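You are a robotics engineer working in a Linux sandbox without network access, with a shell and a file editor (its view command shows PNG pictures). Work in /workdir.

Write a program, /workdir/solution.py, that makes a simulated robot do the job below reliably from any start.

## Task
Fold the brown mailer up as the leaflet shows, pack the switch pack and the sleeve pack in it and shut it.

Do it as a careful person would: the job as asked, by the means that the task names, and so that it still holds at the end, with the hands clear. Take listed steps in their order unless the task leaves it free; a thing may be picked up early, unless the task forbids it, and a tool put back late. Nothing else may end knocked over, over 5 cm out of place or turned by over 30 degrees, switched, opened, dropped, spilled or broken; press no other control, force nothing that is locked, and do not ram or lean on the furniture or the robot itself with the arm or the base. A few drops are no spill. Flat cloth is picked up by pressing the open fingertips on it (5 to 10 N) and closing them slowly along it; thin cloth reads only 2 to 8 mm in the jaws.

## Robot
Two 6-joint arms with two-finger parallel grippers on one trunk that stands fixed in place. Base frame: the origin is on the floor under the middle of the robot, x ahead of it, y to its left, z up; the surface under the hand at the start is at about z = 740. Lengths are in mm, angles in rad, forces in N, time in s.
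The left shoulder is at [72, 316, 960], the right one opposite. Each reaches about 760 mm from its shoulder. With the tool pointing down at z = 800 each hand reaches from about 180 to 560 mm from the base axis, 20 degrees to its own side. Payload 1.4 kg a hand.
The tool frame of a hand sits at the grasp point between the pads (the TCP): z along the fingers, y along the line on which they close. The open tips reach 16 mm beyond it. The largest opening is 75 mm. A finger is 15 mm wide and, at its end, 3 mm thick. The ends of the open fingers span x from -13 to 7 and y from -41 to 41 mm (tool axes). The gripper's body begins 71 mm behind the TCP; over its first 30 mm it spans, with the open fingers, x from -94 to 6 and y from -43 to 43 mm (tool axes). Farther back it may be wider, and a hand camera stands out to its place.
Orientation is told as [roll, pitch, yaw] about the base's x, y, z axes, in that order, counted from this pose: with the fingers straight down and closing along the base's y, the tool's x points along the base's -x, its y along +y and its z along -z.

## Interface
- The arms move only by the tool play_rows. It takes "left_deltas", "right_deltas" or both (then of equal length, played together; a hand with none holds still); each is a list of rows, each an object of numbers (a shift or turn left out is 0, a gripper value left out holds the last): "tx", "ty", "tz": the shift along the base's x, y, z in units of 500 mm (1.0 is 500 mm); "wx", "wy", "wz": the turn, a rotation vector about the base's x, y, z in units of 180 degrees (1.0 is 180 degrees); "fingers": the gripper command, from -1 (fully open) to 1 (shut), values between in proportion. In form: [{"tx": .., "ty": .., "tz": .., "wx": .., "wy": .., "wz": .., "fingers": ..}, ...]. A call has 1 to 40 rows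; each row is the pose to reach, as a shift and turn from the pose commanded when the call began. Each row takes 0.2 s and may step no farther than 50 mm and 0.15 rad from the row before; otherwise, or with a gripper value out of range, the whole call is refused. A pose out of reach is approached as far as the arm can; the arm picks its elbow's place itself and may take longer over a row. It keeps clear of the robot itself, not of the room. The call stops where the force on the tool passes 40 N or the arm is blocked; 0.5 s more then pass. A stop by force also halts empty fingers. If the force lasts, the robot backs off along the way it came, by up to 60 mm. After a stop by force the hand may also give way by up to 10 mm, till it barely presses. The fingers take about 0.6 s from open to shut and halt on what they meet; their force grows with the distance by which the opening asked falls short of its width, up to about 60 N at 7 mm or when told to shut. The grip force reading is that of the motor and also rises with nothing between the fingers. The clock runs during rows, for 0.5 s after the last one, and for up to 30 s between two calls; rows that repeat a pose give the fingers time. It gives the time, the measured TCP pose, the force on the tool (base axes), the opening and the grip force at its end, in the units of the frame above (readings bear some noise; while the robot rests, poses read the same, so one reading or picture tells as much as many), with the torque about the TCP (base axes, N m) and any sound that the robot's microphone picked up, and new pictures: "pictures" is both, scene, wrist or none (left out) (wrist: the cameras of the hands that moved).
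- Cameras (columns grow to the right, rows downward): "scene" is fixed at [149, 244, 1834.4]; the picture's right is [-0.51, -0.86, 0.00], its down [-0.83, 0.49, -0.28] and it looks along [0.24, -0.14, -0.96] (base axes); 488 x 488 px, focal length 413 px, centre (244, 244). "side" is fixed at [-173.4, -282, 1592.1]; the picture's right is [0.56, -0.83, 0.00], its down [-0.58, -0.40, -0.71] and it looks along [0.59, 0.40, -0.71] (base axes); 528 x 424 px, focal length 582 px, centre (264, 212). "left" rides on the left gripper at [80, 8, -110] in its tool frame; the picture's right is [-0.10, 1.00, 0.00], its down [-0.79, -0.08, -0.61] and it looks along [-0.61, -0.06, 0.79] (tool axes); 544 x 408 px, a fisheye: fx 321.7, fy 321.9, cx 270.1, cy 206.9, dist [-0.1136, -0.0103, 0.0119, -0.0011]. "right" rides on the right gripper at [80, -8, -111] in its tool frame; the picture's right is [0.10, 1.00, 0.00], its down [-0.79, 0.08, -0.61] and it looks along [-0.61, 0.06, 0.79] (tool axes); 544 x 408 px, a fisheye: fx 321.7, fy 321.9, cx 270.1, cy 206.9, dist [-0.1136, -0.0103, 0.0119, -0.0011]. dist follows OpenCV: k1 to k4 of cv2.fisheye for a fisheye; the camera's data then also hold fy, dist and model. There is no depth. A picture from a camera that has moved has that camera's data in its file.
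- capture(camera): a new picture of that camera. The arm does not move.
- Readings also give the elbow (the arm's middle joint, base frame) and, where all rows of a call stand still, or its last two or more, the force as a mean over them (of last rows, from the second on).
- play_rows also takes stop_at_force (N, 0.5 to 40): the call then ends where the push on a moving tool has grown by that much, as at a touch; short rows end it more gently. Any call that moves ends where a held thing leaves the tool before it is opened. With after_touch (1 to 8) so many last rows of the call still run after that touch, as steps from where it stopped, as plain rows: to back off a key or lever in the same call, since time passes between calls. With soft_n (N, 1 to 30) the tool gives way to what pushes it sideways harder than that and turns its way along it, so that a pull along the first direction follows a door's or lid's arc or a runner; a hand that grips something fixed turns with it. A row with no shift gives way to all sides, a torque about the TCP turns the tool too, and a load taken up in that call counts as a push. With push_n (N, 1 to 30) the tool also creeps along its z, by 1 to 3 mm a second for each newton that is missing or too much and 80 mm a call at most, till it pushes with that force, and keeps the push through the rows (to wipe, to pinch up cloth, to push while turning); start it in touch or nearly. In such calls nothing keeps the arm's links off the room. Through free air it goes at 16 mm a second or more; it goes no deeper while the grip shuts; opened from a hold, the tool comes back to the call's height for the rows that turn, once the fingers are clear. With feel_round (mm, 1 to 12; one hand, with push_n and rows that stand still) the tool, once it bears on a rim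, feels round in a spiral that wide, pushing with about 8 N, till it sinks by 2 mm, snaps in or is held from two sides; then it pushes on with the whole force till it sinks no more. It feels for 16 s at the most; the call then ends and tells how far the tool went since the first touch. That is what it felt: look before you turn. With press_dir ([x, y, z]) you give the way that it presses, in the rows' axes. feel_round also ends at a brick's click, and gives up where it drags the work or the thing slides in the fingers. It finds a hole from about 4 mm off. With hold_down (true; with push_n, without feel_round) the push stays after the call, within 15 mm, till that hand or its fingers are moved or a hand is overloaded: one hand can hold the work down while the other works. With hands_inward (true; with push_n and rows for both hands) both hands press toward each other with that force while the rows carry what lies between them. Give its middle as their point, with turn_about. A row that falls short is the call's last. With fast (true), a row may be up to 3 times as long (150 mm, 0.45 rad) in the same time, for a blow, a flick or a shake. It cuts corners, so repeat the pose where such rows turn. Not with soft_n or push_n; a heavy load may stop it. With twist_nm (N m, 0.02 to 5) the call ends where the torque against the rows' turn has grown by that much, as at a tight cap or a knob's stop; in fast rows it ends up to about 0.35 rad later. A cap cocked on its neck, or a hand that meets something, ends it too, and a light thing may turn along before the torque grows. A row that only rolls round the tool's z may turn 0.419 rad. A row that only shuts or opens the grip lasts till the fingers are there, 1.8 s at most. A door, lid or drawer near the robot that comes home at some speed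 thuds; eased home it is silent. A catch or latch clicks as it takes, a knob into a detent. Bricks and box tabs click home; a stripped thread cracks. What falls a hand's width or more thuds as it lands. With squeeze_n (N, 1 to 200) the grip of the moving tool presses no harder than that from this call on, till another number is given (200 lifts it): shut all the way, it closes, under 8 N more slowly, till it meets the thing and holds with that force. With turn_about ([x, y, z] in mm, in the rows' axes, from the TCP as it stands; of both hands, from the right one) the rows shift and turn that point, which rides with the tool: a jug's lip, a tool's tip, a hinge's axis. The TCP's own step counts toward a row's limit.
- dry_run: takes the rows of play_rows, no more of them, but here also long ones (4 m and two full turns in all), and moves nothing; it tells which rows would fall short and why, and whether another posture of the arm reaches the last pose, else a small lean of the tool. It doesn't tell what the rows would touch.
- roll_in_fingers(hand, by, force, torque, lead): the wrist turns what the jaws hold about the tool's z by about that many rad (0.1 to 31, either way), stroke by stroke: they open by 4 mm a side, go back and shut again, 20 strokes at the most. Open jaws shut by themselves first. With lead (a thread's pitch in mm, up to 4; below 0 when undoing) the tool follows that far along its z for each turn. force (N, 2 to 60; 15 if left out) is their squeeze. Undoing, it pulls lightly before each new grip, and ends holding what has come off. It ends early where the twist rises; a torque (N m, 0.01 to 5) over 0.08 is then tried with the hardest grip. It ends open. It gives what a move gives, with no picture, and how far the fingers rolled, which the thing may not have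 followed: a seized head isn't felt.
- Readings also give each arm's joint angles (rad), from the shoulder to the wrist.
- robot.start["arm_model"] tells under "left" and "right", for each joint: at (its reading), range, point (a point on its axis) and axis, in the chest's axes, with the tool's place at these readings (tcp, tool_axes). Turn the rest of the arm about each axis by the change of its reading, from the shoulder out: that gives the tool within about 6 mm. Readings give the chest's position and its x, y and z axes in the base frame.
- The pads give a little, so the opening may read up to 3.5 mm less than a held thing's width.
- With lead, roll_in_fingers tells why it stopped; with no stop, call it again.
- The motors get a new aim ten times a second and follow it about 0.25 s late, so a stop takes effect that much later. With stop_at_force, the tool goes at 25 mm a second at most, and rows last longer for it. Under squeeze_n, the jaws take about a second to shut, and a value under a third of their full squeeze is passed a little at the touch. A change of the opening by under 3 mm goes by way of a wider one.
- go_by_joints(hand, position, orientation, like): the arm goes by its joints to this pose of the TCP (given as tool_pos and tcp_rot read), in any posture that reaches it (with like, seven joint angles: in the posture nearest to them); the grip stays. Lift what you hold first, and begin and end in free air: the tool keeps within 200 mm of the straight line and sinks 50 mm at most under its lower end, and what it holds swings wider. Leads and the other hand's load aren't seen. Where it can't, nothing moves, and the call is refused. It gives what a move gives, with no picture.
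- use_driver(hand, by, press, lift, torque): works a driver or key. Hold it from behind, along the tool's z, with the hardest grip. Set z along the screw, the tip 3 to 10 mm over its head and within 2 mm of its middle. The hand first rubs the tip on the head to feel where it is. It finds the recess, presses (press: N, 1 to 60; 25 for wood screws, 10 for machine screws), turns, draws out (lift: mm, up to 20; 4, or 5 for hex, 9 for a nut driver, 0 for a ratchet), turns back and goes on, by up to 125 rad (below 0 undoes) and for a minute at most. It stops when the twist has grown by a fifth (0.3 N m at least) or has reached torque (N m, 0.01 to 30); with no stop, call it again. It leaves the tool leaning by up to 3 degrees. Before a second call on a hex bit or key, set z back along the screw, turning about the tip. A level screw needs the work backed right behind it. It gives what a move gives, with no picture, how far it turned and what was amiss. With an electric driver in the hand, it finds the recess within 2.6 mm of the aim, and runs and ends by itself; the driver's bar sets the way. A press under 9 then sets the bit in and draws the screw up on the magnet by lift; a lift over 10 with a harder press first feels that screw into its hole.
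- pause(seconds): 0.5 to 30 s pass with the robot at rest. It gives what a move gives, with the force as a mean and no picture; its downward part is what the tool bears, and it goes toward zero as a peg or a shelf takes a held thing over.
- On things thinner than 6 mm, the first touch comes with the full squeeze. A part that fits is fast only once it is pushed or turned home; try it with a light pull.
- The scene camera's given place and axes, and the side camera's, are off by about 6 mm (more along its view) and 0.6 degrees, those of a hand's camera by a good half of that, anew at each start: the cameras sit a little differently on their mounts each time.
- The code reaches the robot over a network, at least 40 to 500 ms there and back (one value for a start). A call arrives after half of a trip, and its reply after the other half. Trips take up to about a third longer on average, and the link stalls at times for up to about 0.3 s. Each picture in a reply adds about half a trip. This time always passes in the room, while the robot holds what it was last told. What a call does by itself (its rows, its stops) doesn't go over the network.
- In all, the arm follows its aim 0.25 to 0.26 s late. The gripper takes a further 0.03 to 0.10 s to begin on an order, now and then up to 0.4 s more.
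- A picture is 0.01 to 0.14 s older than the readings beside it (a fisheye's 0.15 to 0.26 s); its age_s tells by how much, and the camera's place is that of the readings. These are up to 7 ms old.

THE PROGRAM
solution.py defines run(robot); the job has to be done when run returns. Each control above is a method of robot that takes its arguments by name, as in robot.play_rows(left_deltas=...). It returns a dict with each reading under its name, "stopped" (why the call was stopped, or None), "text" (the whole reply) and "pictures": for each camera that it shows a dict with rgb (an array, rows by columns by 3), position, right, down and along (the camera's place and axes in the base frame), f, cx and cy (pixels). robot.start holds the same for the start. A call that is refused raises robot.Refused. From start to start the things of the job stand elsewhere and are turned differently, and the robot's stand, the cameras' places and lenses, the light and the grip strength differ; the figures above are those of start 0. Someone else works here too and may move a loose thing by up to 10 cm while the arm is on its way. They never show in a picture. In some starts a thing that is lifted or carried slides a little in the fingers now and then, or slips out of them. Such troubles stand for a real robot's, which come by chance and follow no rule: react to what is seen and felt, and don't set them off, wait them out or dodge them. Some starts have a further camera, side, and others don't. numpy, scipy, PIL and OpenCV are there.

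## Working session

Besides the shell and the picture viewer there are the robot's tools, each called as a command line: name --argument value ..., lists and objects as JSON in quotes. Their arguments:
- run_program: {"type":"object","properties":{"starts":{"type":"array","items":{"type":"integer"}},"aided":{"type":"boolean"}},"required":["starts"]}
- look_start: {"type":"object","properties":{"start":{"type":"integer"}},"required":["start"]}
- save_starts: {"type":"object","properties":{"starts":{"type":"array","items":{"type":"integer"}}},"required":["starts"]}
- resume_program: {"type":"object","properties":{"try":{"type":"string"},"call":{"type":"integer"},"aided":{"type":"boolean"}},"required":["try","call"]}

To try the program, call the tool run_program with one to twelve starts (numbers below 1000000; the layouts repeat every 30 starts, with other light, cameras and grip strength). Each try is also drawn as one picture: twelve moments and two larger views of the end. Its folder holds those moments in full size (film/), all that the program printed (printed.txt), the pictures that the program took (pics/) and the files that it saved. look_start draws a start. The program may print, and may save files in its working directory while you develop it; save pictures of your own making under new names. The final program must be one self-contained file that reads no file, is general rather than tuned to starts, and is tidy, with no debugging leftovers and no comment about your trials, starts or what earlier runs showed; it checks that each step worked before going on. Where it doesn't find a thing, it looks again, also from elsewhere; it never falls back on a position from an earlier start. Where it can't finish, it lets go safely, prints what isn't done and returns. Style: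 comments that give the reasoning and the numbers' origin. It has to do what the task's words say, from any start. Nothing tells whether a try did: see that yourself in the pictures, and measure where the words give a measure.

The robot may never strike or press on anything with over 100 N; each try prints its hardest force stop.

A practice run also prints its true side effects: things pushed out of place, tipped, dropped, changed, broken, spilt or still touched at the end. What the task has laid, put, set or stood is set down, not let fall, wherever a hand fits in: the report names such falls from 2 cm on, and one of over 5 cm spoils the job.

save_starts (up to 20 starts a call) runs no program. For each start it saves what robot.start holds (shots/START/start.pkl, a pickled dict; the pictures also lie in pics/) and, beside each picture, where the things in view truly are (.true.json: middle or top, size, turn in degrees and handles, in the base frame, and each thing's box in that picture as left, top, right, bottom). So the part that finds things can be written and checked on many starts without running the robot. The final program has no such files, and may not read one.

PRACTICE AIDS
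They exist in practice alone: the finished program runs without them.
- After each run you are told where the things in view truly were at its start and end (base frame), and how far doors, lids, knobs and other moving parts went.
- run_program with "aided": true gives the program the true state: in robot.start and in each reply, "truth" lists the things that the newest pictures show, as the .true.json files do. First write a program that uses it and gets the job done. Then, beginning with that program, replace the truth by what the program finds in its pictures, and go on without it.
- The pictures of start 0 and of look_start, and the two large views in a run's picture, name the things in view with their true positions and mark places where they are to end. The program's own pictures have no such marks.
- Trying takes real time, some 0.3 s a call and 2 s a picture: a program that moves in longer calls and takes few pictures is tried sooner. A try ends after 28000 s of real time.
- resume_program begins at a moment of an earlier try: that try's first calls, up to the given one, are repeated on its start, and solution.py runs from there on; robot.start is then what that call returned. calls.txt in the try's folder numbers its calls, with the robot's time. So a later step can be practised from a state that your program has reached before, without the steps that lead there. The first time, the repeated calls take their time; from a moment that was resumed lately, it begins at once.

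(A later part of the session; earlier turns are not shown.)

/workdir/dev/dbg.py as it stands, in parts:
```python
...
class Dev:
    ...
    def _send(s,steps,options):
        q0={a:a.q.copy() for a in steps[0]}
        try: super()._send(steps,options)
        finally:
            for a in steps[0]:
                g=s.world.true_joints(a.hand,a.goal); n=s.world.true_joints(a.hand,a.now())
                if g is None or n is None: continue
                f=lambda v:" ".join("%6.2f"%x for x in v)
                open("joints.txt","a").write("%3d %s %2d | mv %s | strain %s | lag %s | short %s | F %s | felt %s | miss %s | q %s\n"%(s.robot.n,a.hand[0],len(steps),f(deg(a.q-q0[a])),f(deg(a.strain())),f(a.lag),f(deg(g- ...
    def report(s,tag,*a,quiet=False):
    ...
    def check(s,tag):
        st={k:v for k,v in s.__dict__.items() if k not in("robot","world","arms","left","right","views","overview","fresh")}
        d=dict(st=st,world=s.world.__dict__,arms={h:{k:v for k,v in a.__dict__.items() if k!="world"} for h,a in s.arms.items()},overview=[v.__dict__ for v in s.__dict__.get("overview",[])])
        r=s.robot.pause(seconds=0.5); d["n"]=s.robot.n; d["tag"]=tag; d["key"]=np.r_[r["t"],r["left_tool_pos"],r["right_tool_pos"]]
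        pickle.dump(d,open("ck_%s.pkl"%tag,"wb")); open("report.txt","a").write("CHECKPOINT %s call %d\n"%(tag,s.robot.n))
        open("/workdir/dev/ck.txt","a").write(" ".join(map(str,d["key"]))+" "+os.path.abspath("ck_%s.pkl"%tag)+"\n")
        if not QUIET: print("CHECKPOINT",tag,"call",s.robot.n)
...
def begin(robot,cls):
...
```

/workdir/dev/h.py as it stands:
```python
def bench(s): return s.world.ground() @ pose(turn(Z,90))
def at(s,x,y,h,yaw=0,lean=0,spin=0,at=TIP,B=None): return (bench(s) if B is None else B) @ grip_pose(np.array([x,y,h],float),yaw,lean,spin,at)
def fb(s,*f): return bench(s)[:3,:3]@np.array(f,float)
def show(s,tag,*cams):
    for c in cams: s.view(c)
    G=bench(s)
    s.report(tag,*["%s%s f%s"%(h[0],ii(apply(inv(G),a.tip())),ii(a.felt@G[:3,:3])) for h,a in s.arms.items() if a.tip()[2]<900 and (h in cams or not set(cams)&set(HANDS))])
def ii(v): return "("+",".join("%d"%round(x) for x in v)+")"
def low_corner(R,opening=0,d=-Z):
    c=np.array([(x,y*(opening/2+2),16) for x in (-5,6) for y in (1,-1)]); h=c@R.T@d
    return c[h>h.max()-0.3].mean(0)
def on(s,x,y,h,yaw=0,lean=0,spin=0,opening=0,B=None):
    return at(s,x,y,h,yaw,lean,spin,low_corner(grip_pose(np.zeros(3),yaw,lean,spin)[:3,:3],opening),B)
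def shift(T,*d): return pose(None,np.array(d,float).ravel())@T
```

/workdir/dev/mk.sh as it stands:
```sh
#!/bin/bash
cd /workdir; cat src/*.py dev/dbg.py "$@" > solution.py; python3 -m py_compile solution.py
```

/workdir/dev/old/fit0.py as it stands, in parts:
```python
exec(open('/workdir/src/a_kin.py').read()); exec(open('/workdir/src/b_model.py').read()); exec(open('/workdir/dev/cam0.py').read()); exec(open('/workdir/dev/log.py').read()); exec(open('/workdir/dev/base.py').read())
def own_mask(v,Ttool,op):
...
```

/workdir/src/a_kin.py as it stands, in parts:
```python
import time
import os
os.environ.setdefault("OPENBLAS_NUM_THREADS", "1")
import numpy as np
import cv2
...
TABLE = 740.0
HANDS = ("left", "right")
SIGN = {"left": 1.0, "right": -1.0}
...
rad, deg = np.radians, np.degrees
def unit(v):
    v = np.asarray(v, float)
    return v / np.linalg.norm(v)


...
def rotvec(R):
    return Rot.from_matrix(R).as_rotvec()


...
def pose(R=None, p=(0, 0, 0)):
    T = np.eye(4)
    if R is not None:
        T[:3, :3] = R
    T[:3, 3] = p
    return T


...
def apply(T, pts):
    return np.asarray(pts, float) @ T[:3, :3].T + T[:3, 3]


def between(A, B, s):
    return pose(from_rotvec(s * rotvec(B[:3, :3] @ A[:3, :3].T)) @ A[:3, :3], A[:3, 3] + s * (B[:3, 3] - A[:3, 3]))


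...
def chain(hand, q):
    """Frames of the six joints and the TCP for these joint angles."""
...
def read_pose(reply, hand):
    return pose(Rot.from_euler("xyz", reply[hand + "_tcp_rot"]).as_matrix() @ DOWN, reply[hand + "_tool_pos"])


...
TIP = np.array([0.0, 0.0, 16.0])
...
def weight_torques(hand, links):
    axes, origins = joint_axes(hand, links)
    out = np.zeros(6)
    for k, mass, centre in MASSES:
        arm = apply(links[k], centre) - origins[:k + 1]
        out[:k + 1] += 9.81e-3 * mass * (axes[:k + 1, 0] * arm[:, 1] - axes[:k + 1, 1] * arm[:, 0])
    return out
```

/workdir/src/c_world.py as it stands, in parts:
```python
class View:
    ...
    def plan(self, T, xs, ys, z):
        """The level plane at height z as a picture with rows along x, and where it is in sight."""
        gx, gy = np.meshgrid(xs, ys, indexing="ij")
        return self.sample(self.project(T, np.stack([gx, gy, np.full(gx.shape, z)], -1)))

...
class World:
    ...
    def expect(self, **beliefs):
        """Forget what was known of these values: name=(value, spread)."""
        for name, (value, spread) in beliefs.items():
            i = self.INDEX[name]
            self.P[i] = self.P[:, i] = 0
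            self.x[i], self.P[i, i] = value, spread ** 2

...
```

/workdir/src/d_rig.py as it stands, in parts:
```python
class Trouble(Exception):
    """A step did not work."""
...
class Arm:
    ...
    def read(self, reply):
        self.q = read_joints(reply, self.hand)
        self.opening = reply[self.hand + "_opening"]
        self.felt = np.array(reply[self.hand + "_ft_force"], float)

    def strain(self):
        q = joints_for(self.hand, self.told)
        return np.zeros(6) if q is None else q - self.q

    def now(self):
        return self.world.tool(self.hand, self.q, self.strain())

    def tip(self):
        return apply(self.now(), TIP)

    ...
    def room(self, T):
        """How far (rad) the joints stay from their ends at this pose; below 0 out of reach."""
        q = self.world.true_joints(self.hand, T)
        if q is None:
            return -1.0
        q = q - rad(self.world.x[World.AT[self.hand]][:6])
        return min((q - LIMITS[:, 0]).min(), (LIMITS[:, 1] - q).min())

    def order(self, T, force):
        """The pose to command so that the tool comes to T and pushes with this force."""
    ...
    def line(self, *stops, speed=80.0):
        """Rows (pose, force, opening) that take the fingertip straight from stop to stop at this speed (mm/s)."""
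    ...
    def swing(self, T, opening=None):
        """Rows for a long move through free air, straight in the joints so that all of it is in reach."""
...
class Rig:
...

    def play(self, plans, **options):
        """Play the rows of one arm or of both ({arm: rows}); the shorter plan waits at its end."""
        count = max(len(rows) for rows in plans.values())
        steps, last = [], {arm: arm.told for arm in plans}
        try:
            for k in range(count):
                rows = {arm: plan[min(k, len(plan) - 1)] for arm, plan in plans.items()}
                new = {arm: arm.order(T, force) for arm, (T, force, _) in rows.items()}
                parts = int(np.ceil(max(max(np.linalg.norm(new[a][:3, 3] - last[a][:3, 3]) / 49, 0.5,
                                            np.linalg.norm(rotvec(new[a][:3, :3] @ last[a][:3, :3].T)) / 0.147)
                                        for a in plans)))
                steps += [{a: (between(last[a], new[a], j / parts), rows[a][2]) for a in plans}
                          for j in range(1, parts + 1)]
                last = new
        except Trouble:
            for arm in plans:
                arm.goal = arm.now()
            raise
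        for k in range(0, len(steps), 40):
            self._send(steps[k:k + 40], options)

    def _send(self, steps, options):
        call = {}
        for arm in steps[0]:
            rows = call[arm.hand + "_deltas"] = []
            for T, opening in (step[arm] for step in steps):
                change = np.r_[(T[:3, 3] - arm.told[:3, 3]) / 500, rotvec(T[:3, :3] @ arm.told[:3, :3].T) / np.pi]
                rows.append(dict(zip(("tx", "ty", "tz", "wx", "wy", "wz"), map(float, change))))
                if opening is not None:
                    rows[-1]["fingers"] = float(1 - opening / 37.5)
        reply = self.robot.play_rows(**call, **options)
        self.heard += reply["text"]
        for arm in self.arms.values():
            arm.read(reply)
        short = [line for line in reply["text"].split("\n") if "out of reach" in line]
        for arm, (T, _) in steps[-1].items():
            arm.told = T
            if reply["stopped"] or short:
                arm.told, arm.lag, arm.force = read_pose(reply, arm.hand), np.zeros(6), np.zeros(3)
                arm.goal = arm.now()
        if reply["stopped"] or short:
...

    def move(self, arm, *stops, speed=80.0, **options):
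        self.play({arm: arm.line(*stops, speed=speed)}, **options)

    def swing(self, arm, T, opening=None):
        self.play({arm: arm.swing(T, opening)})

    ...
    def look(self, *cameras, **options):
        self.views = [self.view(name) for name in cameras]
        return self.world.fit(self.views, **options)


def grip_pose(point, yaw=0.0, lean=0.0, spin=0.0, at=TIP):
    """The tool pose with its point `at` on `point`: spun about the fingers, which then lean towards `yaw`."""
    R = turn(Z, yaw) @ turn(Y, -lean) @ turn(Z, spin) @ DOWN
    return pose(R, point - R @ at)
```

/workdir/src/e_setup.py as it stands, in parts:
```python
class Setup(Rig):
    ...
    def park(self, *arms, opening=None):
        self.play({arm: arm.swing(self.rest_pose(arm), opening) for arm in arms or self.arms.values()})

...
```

```bash
cd /workdir
python3 - <<'E'
s=open('src/d_rig.py').read()
a=s.index("    def play(self"); b=s.index("    def move(self")
s=s[:a]+'''    def play(self, plans, **options):
        """Play the rows of one arm or of both ({arm: rows}); the shorter plan waits at its end."""
        count = max(len(rows) for rows in plans.values())
        before = {arm: (arm.goal, arm.force, arm.lag) for arm in plans}
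        try:
            steps = [{arm: (arm.order(T, force), opening) for arm, plan in plans.items()
                      for T, force, opening in [plan[min(k, len(plan) - 1)]]} for k in range(count)]
        except Trouble:
            for arm in plans:
                arm.goal, arm.force, arm.lag = before[arm]
            raise
        held = {arm: (arm.told, None) for arm in self.arms.values() if arm not in plans}
        for _ in range(4):
            steps, why = self._play_steps(steps, options)
            if not why:
                return
            # A fingertip that skips on the table trips the force limit for an instant; that drops the
            # commands of both hands. With no load left, the rest of the move is taken up again.
            if "limit" not in why or max(np.linalg.norm(arm.felt) for arm in self.arms.values()) > 25:
                break
            steps = [{**{arm: (arm.told, None) for arm in plans}, **held}] + [{**held, **step} for step in steps]
        for arm in self.arms.values():
            arm.goal, arm.force, arm.lag = arm.now(), np.zeros(3), np.zeros(6)
        raise Trouble(why)

    def _play_steps(self, steps, options):
        """Send the commands in calls of 40 rows; gives those that are left after a stop, and its reason."""
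        fine, last = [], {arm: arm.told for arm in steps[0]}
        for step in steps:
            parts = int(np.ceil(max(max(np.linalg.norm(T[:3, 3] - last[a][:3, 3]) / 49, 0.5,
                                        np.linalg.norm(rotvec(T[:3, :3] @ last[a][:3, :3].T)) / 0.147)
                                    for a, (T, _) in step.items())))
            fine += [{a: (between(last[a], T, j / parts), opening) for a, (T, opening) in step.items()}
                     for j in range(1, parts + 1)]
            last = {a: T for a, (T, _) in step.items()}
        for k in range(0, len(fine), 40):
            why = self._send(fine[k:k + 40], options)
            if why:
                row = re.search(r"row (\\d+)", why)
                return fine[k + (max(int(row[1]) - 2, 0) if row else 0):], why
        return [], None

    def _send(self, steps, options):
        call = {}
        for arm in steps[0]:
            rows = call[arm.hand + "_deltas"] = []
            for T, opening in (step[arm] for step in steps):
                change = np.r_[(T[:3, 3] - arm.told[:3, 3]) / 500, rotvec(T[:3, :3] @ arm.told[:3, :3].T) / np.pi]
                rows.append(dict(zip(("tx", "ty", "tz", "wx", "wy", "wz"), map(float, change))))
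                if opening is not None:
                    rows[-1]["fingers"] = float(1 - opening / 37.5)
        reply = self.robot.play_rows(**call, **options)
        self.heard += reply["text"]
        why = reply["stopped"] or next((line for line in reply["text"].split("\\n") if "out of reach" in line), None)
        for arm in self.arms.values():
            arm.read(reply)
            if reply["stopped"] or why and arm in steps[-1]:
                arm.told = read_pose(reply, arm.hand)
            elif arm in steps[-1]:
                arm.told = steps[-1][arm][0]
        return why

'''+s[b:]
open('src/d_rig.py','w').write(s)
s=open('src/a_kin.py').read().replace("import os\n","import os\nimport re\n",1); open('src/a_kin.py','w').write(s)
s=open('dev/dbg.py').read().replace("try: super()._send(steps,options)","try: return super()._send(steps,options)"); open('dev/dbg.py','w').write(s)
E
cat > dev/e6.py <<'E'
def run(robot):
    s,tag=begin(robot,Setup)
    L,R=s.left,s.right; w=s.world
    G=pose(None,(415,0,TABLE))
    for k in range(2):
        B=bench(s); down={}; go={}
        for a in (L,R):
            g=SIGN[a.hand]; p=apply(B,(0,g*110,3)); d=(apply(G,(0,g*110,3))-p)/0.55
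            T=grip_pose(p+Z,-g*45,20,g*45); F=3.8*unit(d)-5*Z
            down[a]=a.swing(shift(T,0,0,20),0); go[a]=(T,d,F)
        s.play(down)
        s.play({a:a.line(dict(to=T,speed=35),dict(force=-5*Z),dict(force=F),dict(to=shift(T,d),force=F,rows=10),dict(force=F,rows=2),dict(force=-3*Z,rows=2),speed=200) for a,(T,d,F) in go.items()})
        print([(ii(d),ii(a.tip()-apply(T,TIP))) for a,(T,d,F) in go.items()])
        s.play({a:a.line(shift(a.goal,0,0,60),speed=150) for a in (L,R)})
        w.expect(x=(415,12),y=(0,12),yaw=(-90,5))
        s.report("look",s.look("scene",rounds=10),s.look("left","right",rounds=10))
    s.check("placed")
    hold=lambda h: on(s,82,-30,h,60,30,30,75)
    E=lambda y,h=0,lean=62: on(s,82,y,h,-90,lean,90,40)
    def A(a,r=52.3,F=5,T=0.3):
        c,n=np.cos(rad(a)),np.sin(rad(a))
        return dict(to=E(91+r*c,r*n),force=fb(s,0,-F*c-T*n,-F*n+T*c),rows=1)
    s.play({R:R.swing(hold(25),75),L:L.swing(E(152,25),40)})
    s.play({R:R.line(hold(3),dict(force=(0,0,-14)),speed=35),L:L.line(E(152),dict(force=fb(s,0,0.5,-1)),speed=40)}); show(s,"low","left")
    s.check("ear")
    s.move(L,dict(to=E(143),force=fb(s,0,-1,-1.2),speed=12),dict(A(0,T=-1.2),rows=2)); show(s,"push","left")
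    for a in (10,20,30,36):
        s.move(L,A(a-10),A(a-5),A(a)); show(s,"a%d"%a,"left")
    s.move(L,A(36,F=0,T=0),A(36,r=68,F=0,T=0)); show(s,"off","left")
    s.check("off")
E
bash dev/mk.sh dev/h.py dev/e6.py
```

```text
(no output)
```

resume_program --try "runs/011_start26" --call 30 --aided true

```text
start 26: the program ran to its end; ended at 89 s after 30 calls; force stops 0; side effects: sm box back is still touched; picture: runs/027_start26/film.png
truly, at the start (base frame, mm): brown mailer middle [392.0, 27.0, 742.0], turned -76.0 degrees; switch pack middle [404.0, -317.0, 749.0], turned -107.0 degrees; brown mailer inside top [395.0, 28.0, 743.0], turned -76.0 degrees; sleeve pack middle [565.0, 377.0, 748.0], turned 3.0 degrees; brown mailer right front ear middle [336.0, -105.0, 742.0], turned to -0.0 degrees (shut 90.0, open 0.0); brown mailer right outer wall middle [421.0, -93.0, 742.0], turned to -0.0 degrees (shut 90.0, open 0.0); brown mailer right wall top middle [429.0, -126.0, 742.0], turned to -0.0 degrees (shut 90.0, open 0.0); brown mailer right inner wall middle [437.0, -158.0, 742.0], turned to -0.0 degrees (shut 90.0, open 0.0); brown mailer front wall middle [307.0, 7.0, 742.0], turned to -0.0 degrees (shut 90.0, open 0.0); brown mailer right back ear middle [502.0, -64.0, 742.0], turned to -0.0 degrees (shut 90.0, open 0.0); brown mailer back wall middle [476.0, 48.0, 742.0], turned to -0.0 degrees (shut 90.0, open 0.0); brown mailer left front ear middle [281.0, 119.0, 742.0], turned to -0.0 degrees (shut 90.0, open 0.0); brown mailer left inner wall middle [346.0, 213.0, 742.0], turned to -0.0 degrees (shut 90.0, open 0.0); brown mailer left outer wall middle [362.0, 148.0, 742.0], turned to -0.0 degrees (shut 90.0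, open 0.0); brown mailer right lid wing middle [584.0, -33.0, 742.0], turned to -0.0 degrees (shut 90.0, open 0.0); brown mailer left wall top middle [354.0, 181.0, 742.0], turned to -0.0 degrees (shut 90.0, open 0.0)
truly, at the end (base frame, mm): brown mailer middle [410.0, 18.0, 742.0], turned -88.0 degrees; switch pack middle [404.0, -317.0, 749.0], turned -107.0 degrees; brown mailer inside top [414.0, 19.0, 743.0], turned -88.0 degrees; sleeve pack middle [565.0, 377.0, 748.0], turned 3.0 degrees; brown mailer back wall middle [497.0, 21.0, 741.0], turned to 0.0 degrees (shut 90.0, open 0.0); brown mailer left back ear middle [491.0, 136.0, 742.0], turned to 0.0 degrees (shut 90.0, open 0.0); brown mailer lid middle [582.0, 24.0, 742.0], turned to 0.1 degrees (shut 90.0, open 0.0); brown mailer right back ear middle [499.0, -93.0, 742.0], turned to 0.2 degrees (shut 90.0, open 0.0); brown mailer right lid wing middle [586.0, -80.0, 742.0], turned to 0.1 degrees (shut 90.0, open 0.0); brown mailer left wall top middle [404.0, 176.0, 742.0], turned to 0.2 degrees (shut 90.0, open 0.0); brown mailer left outer wall middle [406.0, 142.0, 742.0], turned to 0.0 degrees (shut 90.0, open 0.0); brown mailer left inner wall middle [403.0, 209.0, 742.0], turned to 0.1 degrees (shut 90.0, open 0.0); brown mailer left lid wing middle [579.0, 129.0, 742.0], turned to 0.0 degrees (shut 90.0, open 0.0); brown mailer right outer wall middle [414.0, -106.0, 742.0], turned to 0.0 degrees (shut 90.0, open 0.0); brown mailer tuck flap middle [664.0, 27.0, 742.0], turned to 0.0 degrees (shut 90.0, open 0.0); brown mailer right wall top middle [415.0, -139.0, 742.0], turned to 0.1 degrees (shut 90.0, open 0.0)
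truly, parts that move: brown mailer right front ear turns from 90 (shut) to 0 (open) degrees: -0 at the start, -0 to -0 on the way, 0 at the end; brown mailer right outer wall turns from 90 (shut) to 0 (open) degrees: -0 at the start, -0 to -0 on the way, 0 at the end; brown mailer right wall top turns from 90 (shut) to 0 (open) degrees: -0 at the start, -0 to 0.1 on the way, 0.1 at the end; brown mailer right inner wall turns from 90 (shut) to 0 (open) degrees: -0 at the start, -0 to 0.1 on the way, 0.1 at the end; brown mailer front wall turns from 90 (shut) to 0 (open) degrees: -0 at the start, -0 to 0.1 on the way, 0.1 at the end; brown mailer right back ear turns from 90 (shut) to 0 (open) degrees: -0 at the start, -0 to 0.2 on the way, 0.2 at the end; brown mailer back wall turns from 90 (shut) to 0 (open) degrees: -0 at the start, -0 to -0 on the way, 0 at the end; brown mailer left front ear turns from 90 (shut) to 0 (open) degrees: -0 at the start, -0 to -0 on the way, 0 at the end
resumed /workdir/runs/011_start26/ck_cal.pkl mismatch 0.6
[('(88,-32,0)', '(98,-36,2)'), ('(-4,-42,0)', '(-6,-46,-1)')]
36 t60 look 0.98 0.97 | 421.7 -15.7 -93.0  || M=(422, -10, 742, -93, 0)
[('(-23,29,0)', '(-26,33,0)'), ('(-2,28,0)', '(-4,32,0)')]
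42 t68 look 0.98 0.97 | 409.9 12.1 -88.3  || M=(410, 19, 742, -88, 0)
CHECKPOINT placed call 43
46 t76 low l(86,143,21) f(-4,-1,3) | 409.9 12.1 -88.3  || M=(410, 19, 741, -88, 0)
CHECKPOINT ear call 47
49 t80 push l(84,131,21) f(1,5,1) | 409.9 12.1 -88.3  || M=(410, 18, 742, -88, 0)
51 t81 a10 l(83,131,24) f(4,4,-2) | 409.9 12.1 -88.3  || M=(410, 18, 742, -88, 0) bearL=3.3
53 t83 a20 l(83,130,30) f(3,4,-1) | 409.9 12.1 -88.3  || M=(410, 18, 742, -88, 0) bearL=10
55 t84 a30 l(83,129,33) f(5,5,-2) | 409.9 12.1 -88.3  || M=(410, 18, 742, -88, 0) bearL=14
57 t86 a36 l(83,129,33) f(0,4,0) | 409.9 12.1 -88.3  || M=(410, 18, 742, -88, 0) bearL=14
59 t87 off l(82,135,56) f(-2,-1,-2) | 409.9 12.1 -88.3  || M=(410, 18, 742, -88, 0)
CHECKPOINT off call 60
```

```bash
cd /workdir && grep " l " runs/027_start26/joints.txt | tail -7 | sed 's/  */ /g' | cut -d'|' -f1-7; python3 - <<'E'
import glob,numpy as np
np.set_printoptions(precision=2,suppress=True,linewidth=200)
exec(open('src/a_kin.py').read())
for h in 'lr':
  D=[]
  for f in glob.glob('runs/0*/joints.txt'):
    for l in open(f):
        p=l.split('|'); 
        if p[0].split()[1]!=h: continue
        mv,st,lag,sh,F,felt,miss,q=[np.array(x.split()[1:],float) for x in p[1:]]
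        if abs(F).max()==0 and abs(st).max()<1.6: D.append((mv,st,weight_torques(HANDS[h=='r'],chain(HANDS[h=='r'],q))))
  D=np.array(D)
  for j in range(6):
    print(h,j,*["%+d n%d %.2f sd %.2f"%(s,m.sum(),D[m,1,j].mean(),D[m,1,j].std()) for s in (1,-1) for m in [D[:,0,j]*s>1]], "tq %.1f"%D[:,2,j].mean())
E
```

```text
 45 l 8 | mv -0.11 3.61 -1.20 -2.81 -0.40 -0.11 | strain -0.23 0.88 0.68 -1.42 0.72 -0.11 | lag -0.84 1.00 -1.00 -1.00 -1.00 -0.65 | short 0.17 -0.23 1.19 -0.73 0.03 0.53 | F -0.01 0.50 -1.00 | felt -3.80 -1.10 2.70 
 48 l 6 | mv 1.55 -0.99 2.20 -3.34 -0.45 2.92 | strain 1.65 -0.26 0.50 -0.20 -1.33 0.39 | lag 0.76 -0.88 0.74 -0.39 -0.96 0.47 | short -0.08 0.12 -0.03 0.34 0.39 -0.15 | F 0.15 -5.00 -1.20 | felt 0.50 5.10 0.60 
 50 l 3 | mv -0.05 -0.46 -0.11 0.88 -0.03 -0.21 | strain 1.80 -1.39 0.94 0.80 -1.88 0.95 | lag 1.00 -1.00 1.00 1.00 -0.95 1.00 | short 0.02 -0.80 0.36 0.61 0.38 0.06 | F 0.15 -4.97 -0.57 | felt 4.20 4.60 -2.00 
 52 l 3 | mv 0.18 -1.00 0.20 0.93 0.45 -0.27 | strain 1.74 -1.41 1.06 0.37 -1.48 1.32 | lag 1.00 -1.00 1.00 1.00 -0.90 1.00 | short 0.01 -1.08 0.39 0.39 -0.12 0.66 | F 0.14 -4.80 -1.43 | felt 3.10 4.40 -1.30 
 54 l 3 | mv 0.38 -1.11 0.33 0.24 1.41 0.73 | strain 1.69 -1.19 1.10 -0.03 -1.90 1.05 | lag 1.00 -1.00 1.00 -0.04 -0.78 1.00 | short 0.07 -1.09 0.32 0.63 -1.54 0.62 | F 0.13 -4.48 -2.24 | felt 4.50 5.60 -2.10 
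 56 l 3 | mv 0.20 -0.70 0.57 -0.51 0.81 0.61 | strain 1.79 -1.13 0.77 0.07 -2.01 0.97 | lag 1.00 -1.00 1.00 -1.00 -0.66 1.00 | short 0.26 -1.18 -0.09 1.23 -2.27 0.70 | F 0.12 -4.22 -2.70 | felt -0.10 4.00 0.00 
 58 l 3 | mv -1.41 -1.13 -2.37 7.00 -1.65 -3.17 | strain -0.51 -1.19 -0.12 -0.07 -1.19 -0.31 | lag -1.00 -1.00 -1.00 1.00 -1.00 -1.00 | short -0.26 -0.41 0.46 -0.50 -0.76 0.14 | F 0.00 0.00 0.00 | felt -2.10 -1.40 -1.70 
l 0 +1 n29 0.42 sd 0.20 -1 n22 -0.27 sd 0.21 tq 0.0
l 1 +1 n18 0.39 sd 0.35 -1 n27 -0.60 sd 0.64 tq -8.5
l 2 +1 n17 0.17 sd 0.29 -1 n20 -0.24 sd 0.18 tq -3.2
l 3 +1 n23 0.45 sd 0.38 -1 n28 -0.50 sd 0.48 tq -0.6
l 4 +1 n16 0.24 sd 0.68 -1 n21 -0.66 sd 0.20 tq -0.3
l 5 +1 n27 0.57 sd 0.27 -1 n24 -0.17 sd 0.26 tq -0.0
r 0 +1 n6 0.21 sd 0.11 -1 n1 -0.25 sd 0.00 tq 0.0
r 1 +1 n8 0.83 sd 0.14 -1 n3 -0.61 sd 0.14 tq -10.1
r 2 +1 n1 -0.01 sd 0.00 -1 n9 -0.70 sd 0.21 tq -4.8
r 3 +1 n4 0.36 sd 0.07 -1 n6 -0.15 sd 0.25 tq -0.6
r 4 +1 n3 0.44 sd 0.07 -1 n4 -0.34 sd 0.03 tq -0.0
r 5 +1 n4 0.38 sd 0.04 -1 n3 -0.51 sd 0.11 tq 0.0
```

```bash
cd /workdir && cat > dev/e7.py <<'E'
def run(robot):
    s,tag=begin(robot,Setup); s.park(opening=0)
    rng=np.random.default_rng(1); D=[]
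    def log(kind):
        for a in s.arms.values(): D.append((a.hand,kind,a.q.copy(),a.strain(),a.lag.copy(),a.q-q0[a]))
    for k in range(30):
        P={}
        for a in s.arms.values():
            g=SIGN[a.hand]
            while True:
                T=grip_pose(np.array([rng.uniform(330,520),g*rng.uniform(170,300),rng.uniform(860,900)]),-g*rng.uniform(0,100),rng.uniform(0,65),g*rng.uniform(40,100))
                if a.room(T)>0.15 and apply(T,(0,0,-220))[0]>250: break
            P[a]=a.swing(T)
        q0={a:a.q for a in P}; s.play(P); log("swing")
        if k%5==0:
            r=s.robot.pause(seconds=1.5)
            for a in P: a.read(r)
            log("wait")
        q0={a:a.q for a in P}; s.play({a:a.line(shift(a.goal,rng.normal(size=3)*9),speed=40) for a in P}); log("line")
    pickle.dump(D,open("D.pkl","wb"))
E
bash dev/mk.sh dev/h.py dev/e7.py
```

```text
(no output)
```

run_program --starts '[26,2]' --aided true

```text
start 26: the program ran to its end; ended at 135 s after 67 calls; force stops 0; side effects: none; picture: runs/028_start26/film.png
truly, at the start (base frame, mm): brown mailer middle [392.0, 27.0, 742.0], turned -76.0 degrees; switch pack middle [404.0, -317.0, 749.0], turned -107.0 degrees; brown mailer inside top [395.0, 28.0, 743.0], turned -76.0 degrees; sleeve pack middle [565.0, 377.0, 748.0], turned 3.0 degrees; brown mailer right front ear middle [336.0, -105.0, 742.0], turned to -0.0 degrees (shut 90.0, open 0.0); brown mailer right outer wall middle [421.0, -93.0, 742.0], turned to -0.0 degrees (shut 90.0, open 0.0); brown mailer right wall top middle [429.0, -126.0, 742.0], turned to -0.0 degrees (shut 90.0, open 0.0); brown mailer right inner wall middle [437.0, -158.0, 742.0], turned to -0.0 degrees (shut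 90.0, open 0.0); brown mailer front wall middle [307.0, 7.0, 742.0], turned to -0.0 degrees (shut 90.0, open 0.0); brown mailer right back ear middle [502.0, -64.0, 742.0], turned to -0.0 degrees (shut 90.0, open 0.0); brown mailer back wall middle [476.0, 48.0, 742.0], turned to -0.0 degrees (shut 90.0, open 0.0); brown mailer left front ear middle [281.0, 119.0, 742.0], turned to -0.0 degrees (shut 90.0, open 0.0); brown mailer left inner wall middle [346.0, 213.0, 742.0], turned to -0.0 degrees (shut 90.0, open 0.0); brown mailer left outer wall middle [362.0, 148.0, 742.0], turned to -0.0 degrees (shut 90.0, open 0.0); brown mailer right lid wing middle [584.0, -33.0, 742.0], turned to -0.0 degrees (shut 90.0, open 0.0); brown mailer left wall top middle [354.0, 181.0, 742.0], turned to -0.0 degrees (shut 90.0, open 0.0)
truly, at the end (base frame, mm): brown mailer middle [392.0, 27.0, 742.0], turned -76.0 degrees; switch pack middle [404.0, -317.0, 749.0], turned -107.0 degrees; brown mailer inside top [395.0, 28.0, 743.0], turned -76.0 degrees; sleeve pack middle [565.0, 377.0, 748.0], turned 3.0 degrees; brown mailer right front ear middle [336.0, -105.0, 742.0], turned to -0.0 degrees (shut 90.0, open 0.0); brown mailer right inner wall middle [437.0, -158.0, 742.0], turned to -0.0 degrees (shut 90.0, open 0.0); brown mailer right wall top middle [429.0, -126.0, 742.0], turned to -0.0 degrees (shut 90.0, open 0.0); brown mailer right outer wall middle [421.0, -93.0, 742.0], turned to -0.0 degrees (shut 90.0, open 0.0); brown mailer left inner wall middle [346.0, 213.0, 742.0], turned to -0.0 degrees (shut 90.0, open 0.0); brown mailer left wall top middle [354.0, 181.0, 742.0], turned to -0.0 degrees (shut 90.0, open 0.0); brown mailer left outer wall middle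 [362.0, 148.0, 742.0], turned to -0.0 degrees (shut 90.0, open 0.0); brown mailer left back ear middle [447.0, 159.0, 742.0], turned to -0.0 degrees (shut 90.0, open 0.0); brown mailer right back ear middle [502.0, -64.0, 742.0], turned to -0.0 degrees (shut 90.0, open 0.0); brown mailer left lid wing middle [535.0, 170.0, 742.0], turned to -0.0 degrees (shut 90.0, open 0.0); brown mailer left front ear middle [281.0, 119.0, 742.0], turned to -0.0 degrees (shut 90.0, open 0.0); brown mailer front wall middle [307.0, 7.0, 742.0], turned to -0.0 degrees (shut 90.0, open 0.0)
truly, parts that move: brown mailer right front ear turns from 90 (shut) to 0 (open) degrees: -0 at the start, -0 to -0 on the way, -0 at the end; brown mailer right outer wall turns from 90 (shut) to 0 (open) degrees: -0 at the start, -0 to -0 on the way, -0 at the end; brown mailer right wall top turns from 90 (shut) to 0 (open) degrees: -0 at the start, -0 to -0 on the way, -0 at the end; brown mailer right inner wall turns from 90 (shut) to 0 (open) degrees: -0 at the start, -0 to -0 on the way, -0 at the end; brown mailer front wall turns from 90 (shut) to 0 (open) degrees: -0 at the start, -0 to -0 on the way, -0 at the end; brown mailer right back ear turns from 90 (shut) to 0 (open) degrees: -0 at the start, -0 to -0 on the way, -0 at the end; brown mailer back wall turns from 90 (shut) to 0 (open) degrees: -0 at the start, -0 to -0 on the way, -0 at the end; brown mailer left front ear turns from 90 (shut) to 0 (open) degrees: -0 at the start, -0 to -0 on the way, -0 at the end

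start 2: the program ran to its end; ended at 137 s after 67 calls; force stops 0; side effects: none; picture: runs/028_start2/film.png
truly, at the start (base frame, mm): brown mailer middle [422.0, 13.0, 741.0], turned -83.0 degrees; switch pack middle [360.0, -340.0, 749.0], turned -102.0 degrees; brown mailer inside top [426.0, 14.0, 743.0], turned -83.0 degrees; sleeve pack middle [382.0, 327.0, 748.0], turned -140.0 degrees; brown mailer left wall top middle [402.0, 170.0, 741.0], turned to 0.0 degrees (shut 90.0, open 0.0); brown mailer left inner wall middle [398.0, 203.0, 741.0], turned to 0.0 degrees (shut 90.0, open 0.0); brown mailer left front ear middle [323.0, 117.0, 741.0], turned to -0.0 degrees (shut 90.0, open 0.0); brown mailer left outer wall middle [407.0, 136.0, 741.0], turned to -0.0 degrees (shut 90.0, open 0.0); brown mailer left back ear middle [493.0, 138.0, 741.0], turned to 0.0 degrees (shut 90.0, open 0.0); brown mailer front wall middle [336.0, 3.0, 741.0], turned to 0.0 degrees (shut 90.0, open 0.0); brown mailer right front ear middle [351.0, -111.0, 741.0], turned to -0.0 degrees (shut 90.0, open 0.0); brown mailer back wall middle [509.0, 24.0, 741.0], turned to -0.0 degrees (shut 90.0, open 0.0); brown mailer left lid wing middle [581.0, 139.0, 741.0], turned to 0.0 degrees (shut 90.0, open 0.0); brown mailer right outer wall middle [438.0, -110.0, 741.0], turned to -0.0 degrees (shut 90.0, open 0.0); brown mailer right wall top middle [442.0, -143.0, 741.0], turned to 0.0 degrees (shut 90.0, open 0.0); brown mailer right inner wall middle [446.0, -176.0, 741.0], turned to 0.0 degrees (shut 90.0, open 0.0)
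truly, at the end (base frame, mm): brown mailer middle [422.0, 13.0, 741.0], turned -83.0 degrees; switch pack middle [360.0, -340.0, 749.0], turned -102.0 degrees; brown mailer inside top [426.0, 14.0, 743.0], turned -83.0 degrees; sleeve pack middle [382.0, 327.0, 748.0], turned -140.0 degrees; brown mailer right front ear middle [351.0, -111.0, 741.0], turned to -0.0 degrees (shut 90.0, open 0.0); brown mailer right inner wall middle [446.0, -176.0, 741.0], turned to 0.0 degrees (shut 90.0, open 0.0); brown mailer right wall top middle [442.0, -143.0, 741.0], turned to 0.0 degrees (shut 90.0, open 0.0); brown mailer left inner wall middle [398.0, 203.0, 741.0], turned to 0.0 degrees (shut 90.0, open 0.0); brown mailer right outer wall middle [438.0, -110.0, 741.0], turned to -0.0 degrees (shut 90.0, open 0.0); brown mailer left wall top middle [402.0, 170.0, 741.0], turned to 0.0 degrees (shut 90.0, open 0.0); brown mailer left outer wall middle [407.0, 136.0, 741.0], turned to -0.0 degrees (shut 90.0, open 0.0); brown mailer left front ear middle [323.0, 117.0, 741.0], turned to -0.0 degrees (shut 90.0, open 0.0); brown mailer left back ear middle [493.0, 138.0, 741.0], turned to 0.0 degrees (shut 90.0, open 0.0); brown mailer front wall middle [336.0, 3.0, 741.0], turned to 0.0 degrees (shut 90.0, open 0.0); brown mailer right back ear middle [521.0, -90.0, 741.0], turned to 0.0 degrees (shut 90.0, open 0.0); brown mailer left lid wing middle [581.0, 139.0, 741.0], turned to 0.0 degrees (shut 90.0, open 0.0)
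truly, parts that move: brown mailer left wall top turns from 90 (shut) to 0 (open) degrees: 0 at the start, 0 to 0 on the way, 0 at the end; brown mailer left inner wall turns from 90 (shut) to 0 (open) degrees: 0 at the start, 0 to 0 on the way, 0 at the end; brown mailer left front ear turns from 90 (shut) to 0 (open) degrees: -0 at the start, -0 to -0 on the way, -0 at the end; brown mailer left outer wall turns from 90 (shut) to 0 (open) degrees: -0 at the start, -0 to -0 on the way, -0 at the end; brown mailer left back ear turns from 90 (shut) to 0 (open) degrees: 0 at the start, 0 to 0 on the way, 0 at the end; brown mailer front wall turns from 90 (shut) to 0 (open) degrees: 0 at the start, 0 to 0 on the way, 0 at the end; brown mailer right front ear turns from 90 (shut) to 0 (open) degrees: -0 at the start, -0 to -0 on the way, -0 at the end; brown mailer back wall turns from 90 (shut) to 0 (open) degrees: -0 at the start, -0 to -0 on the way, -0 at the end
```

```bash
cd /workdir; ls; ls src dev; wc -l src/*.py dev/*.py
```

```text
__pycache__
dev
pics
runs
shots
solution.py
src
start0
dev:
a.png
b.png
ck.txt
dbg.py
e5.py
e6.py
e7.py
h.py
mk.sh
mont.py
old

src:
a_kin.py
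b_model.py
c_world.py
d_rig.py
e_setup.py
  125 src/a_kin.py
  100 src/b_model.py
  303 src/c_world.py
  222 src/d_rig.py
   58 src/e_setup.py
   71 dev/dbg.py
    7 dev/e5.py
   30 dev/e6.py
   20 dev/e7.py
   14 dev/h.py
   10 dev/mont.py
  960 total
```

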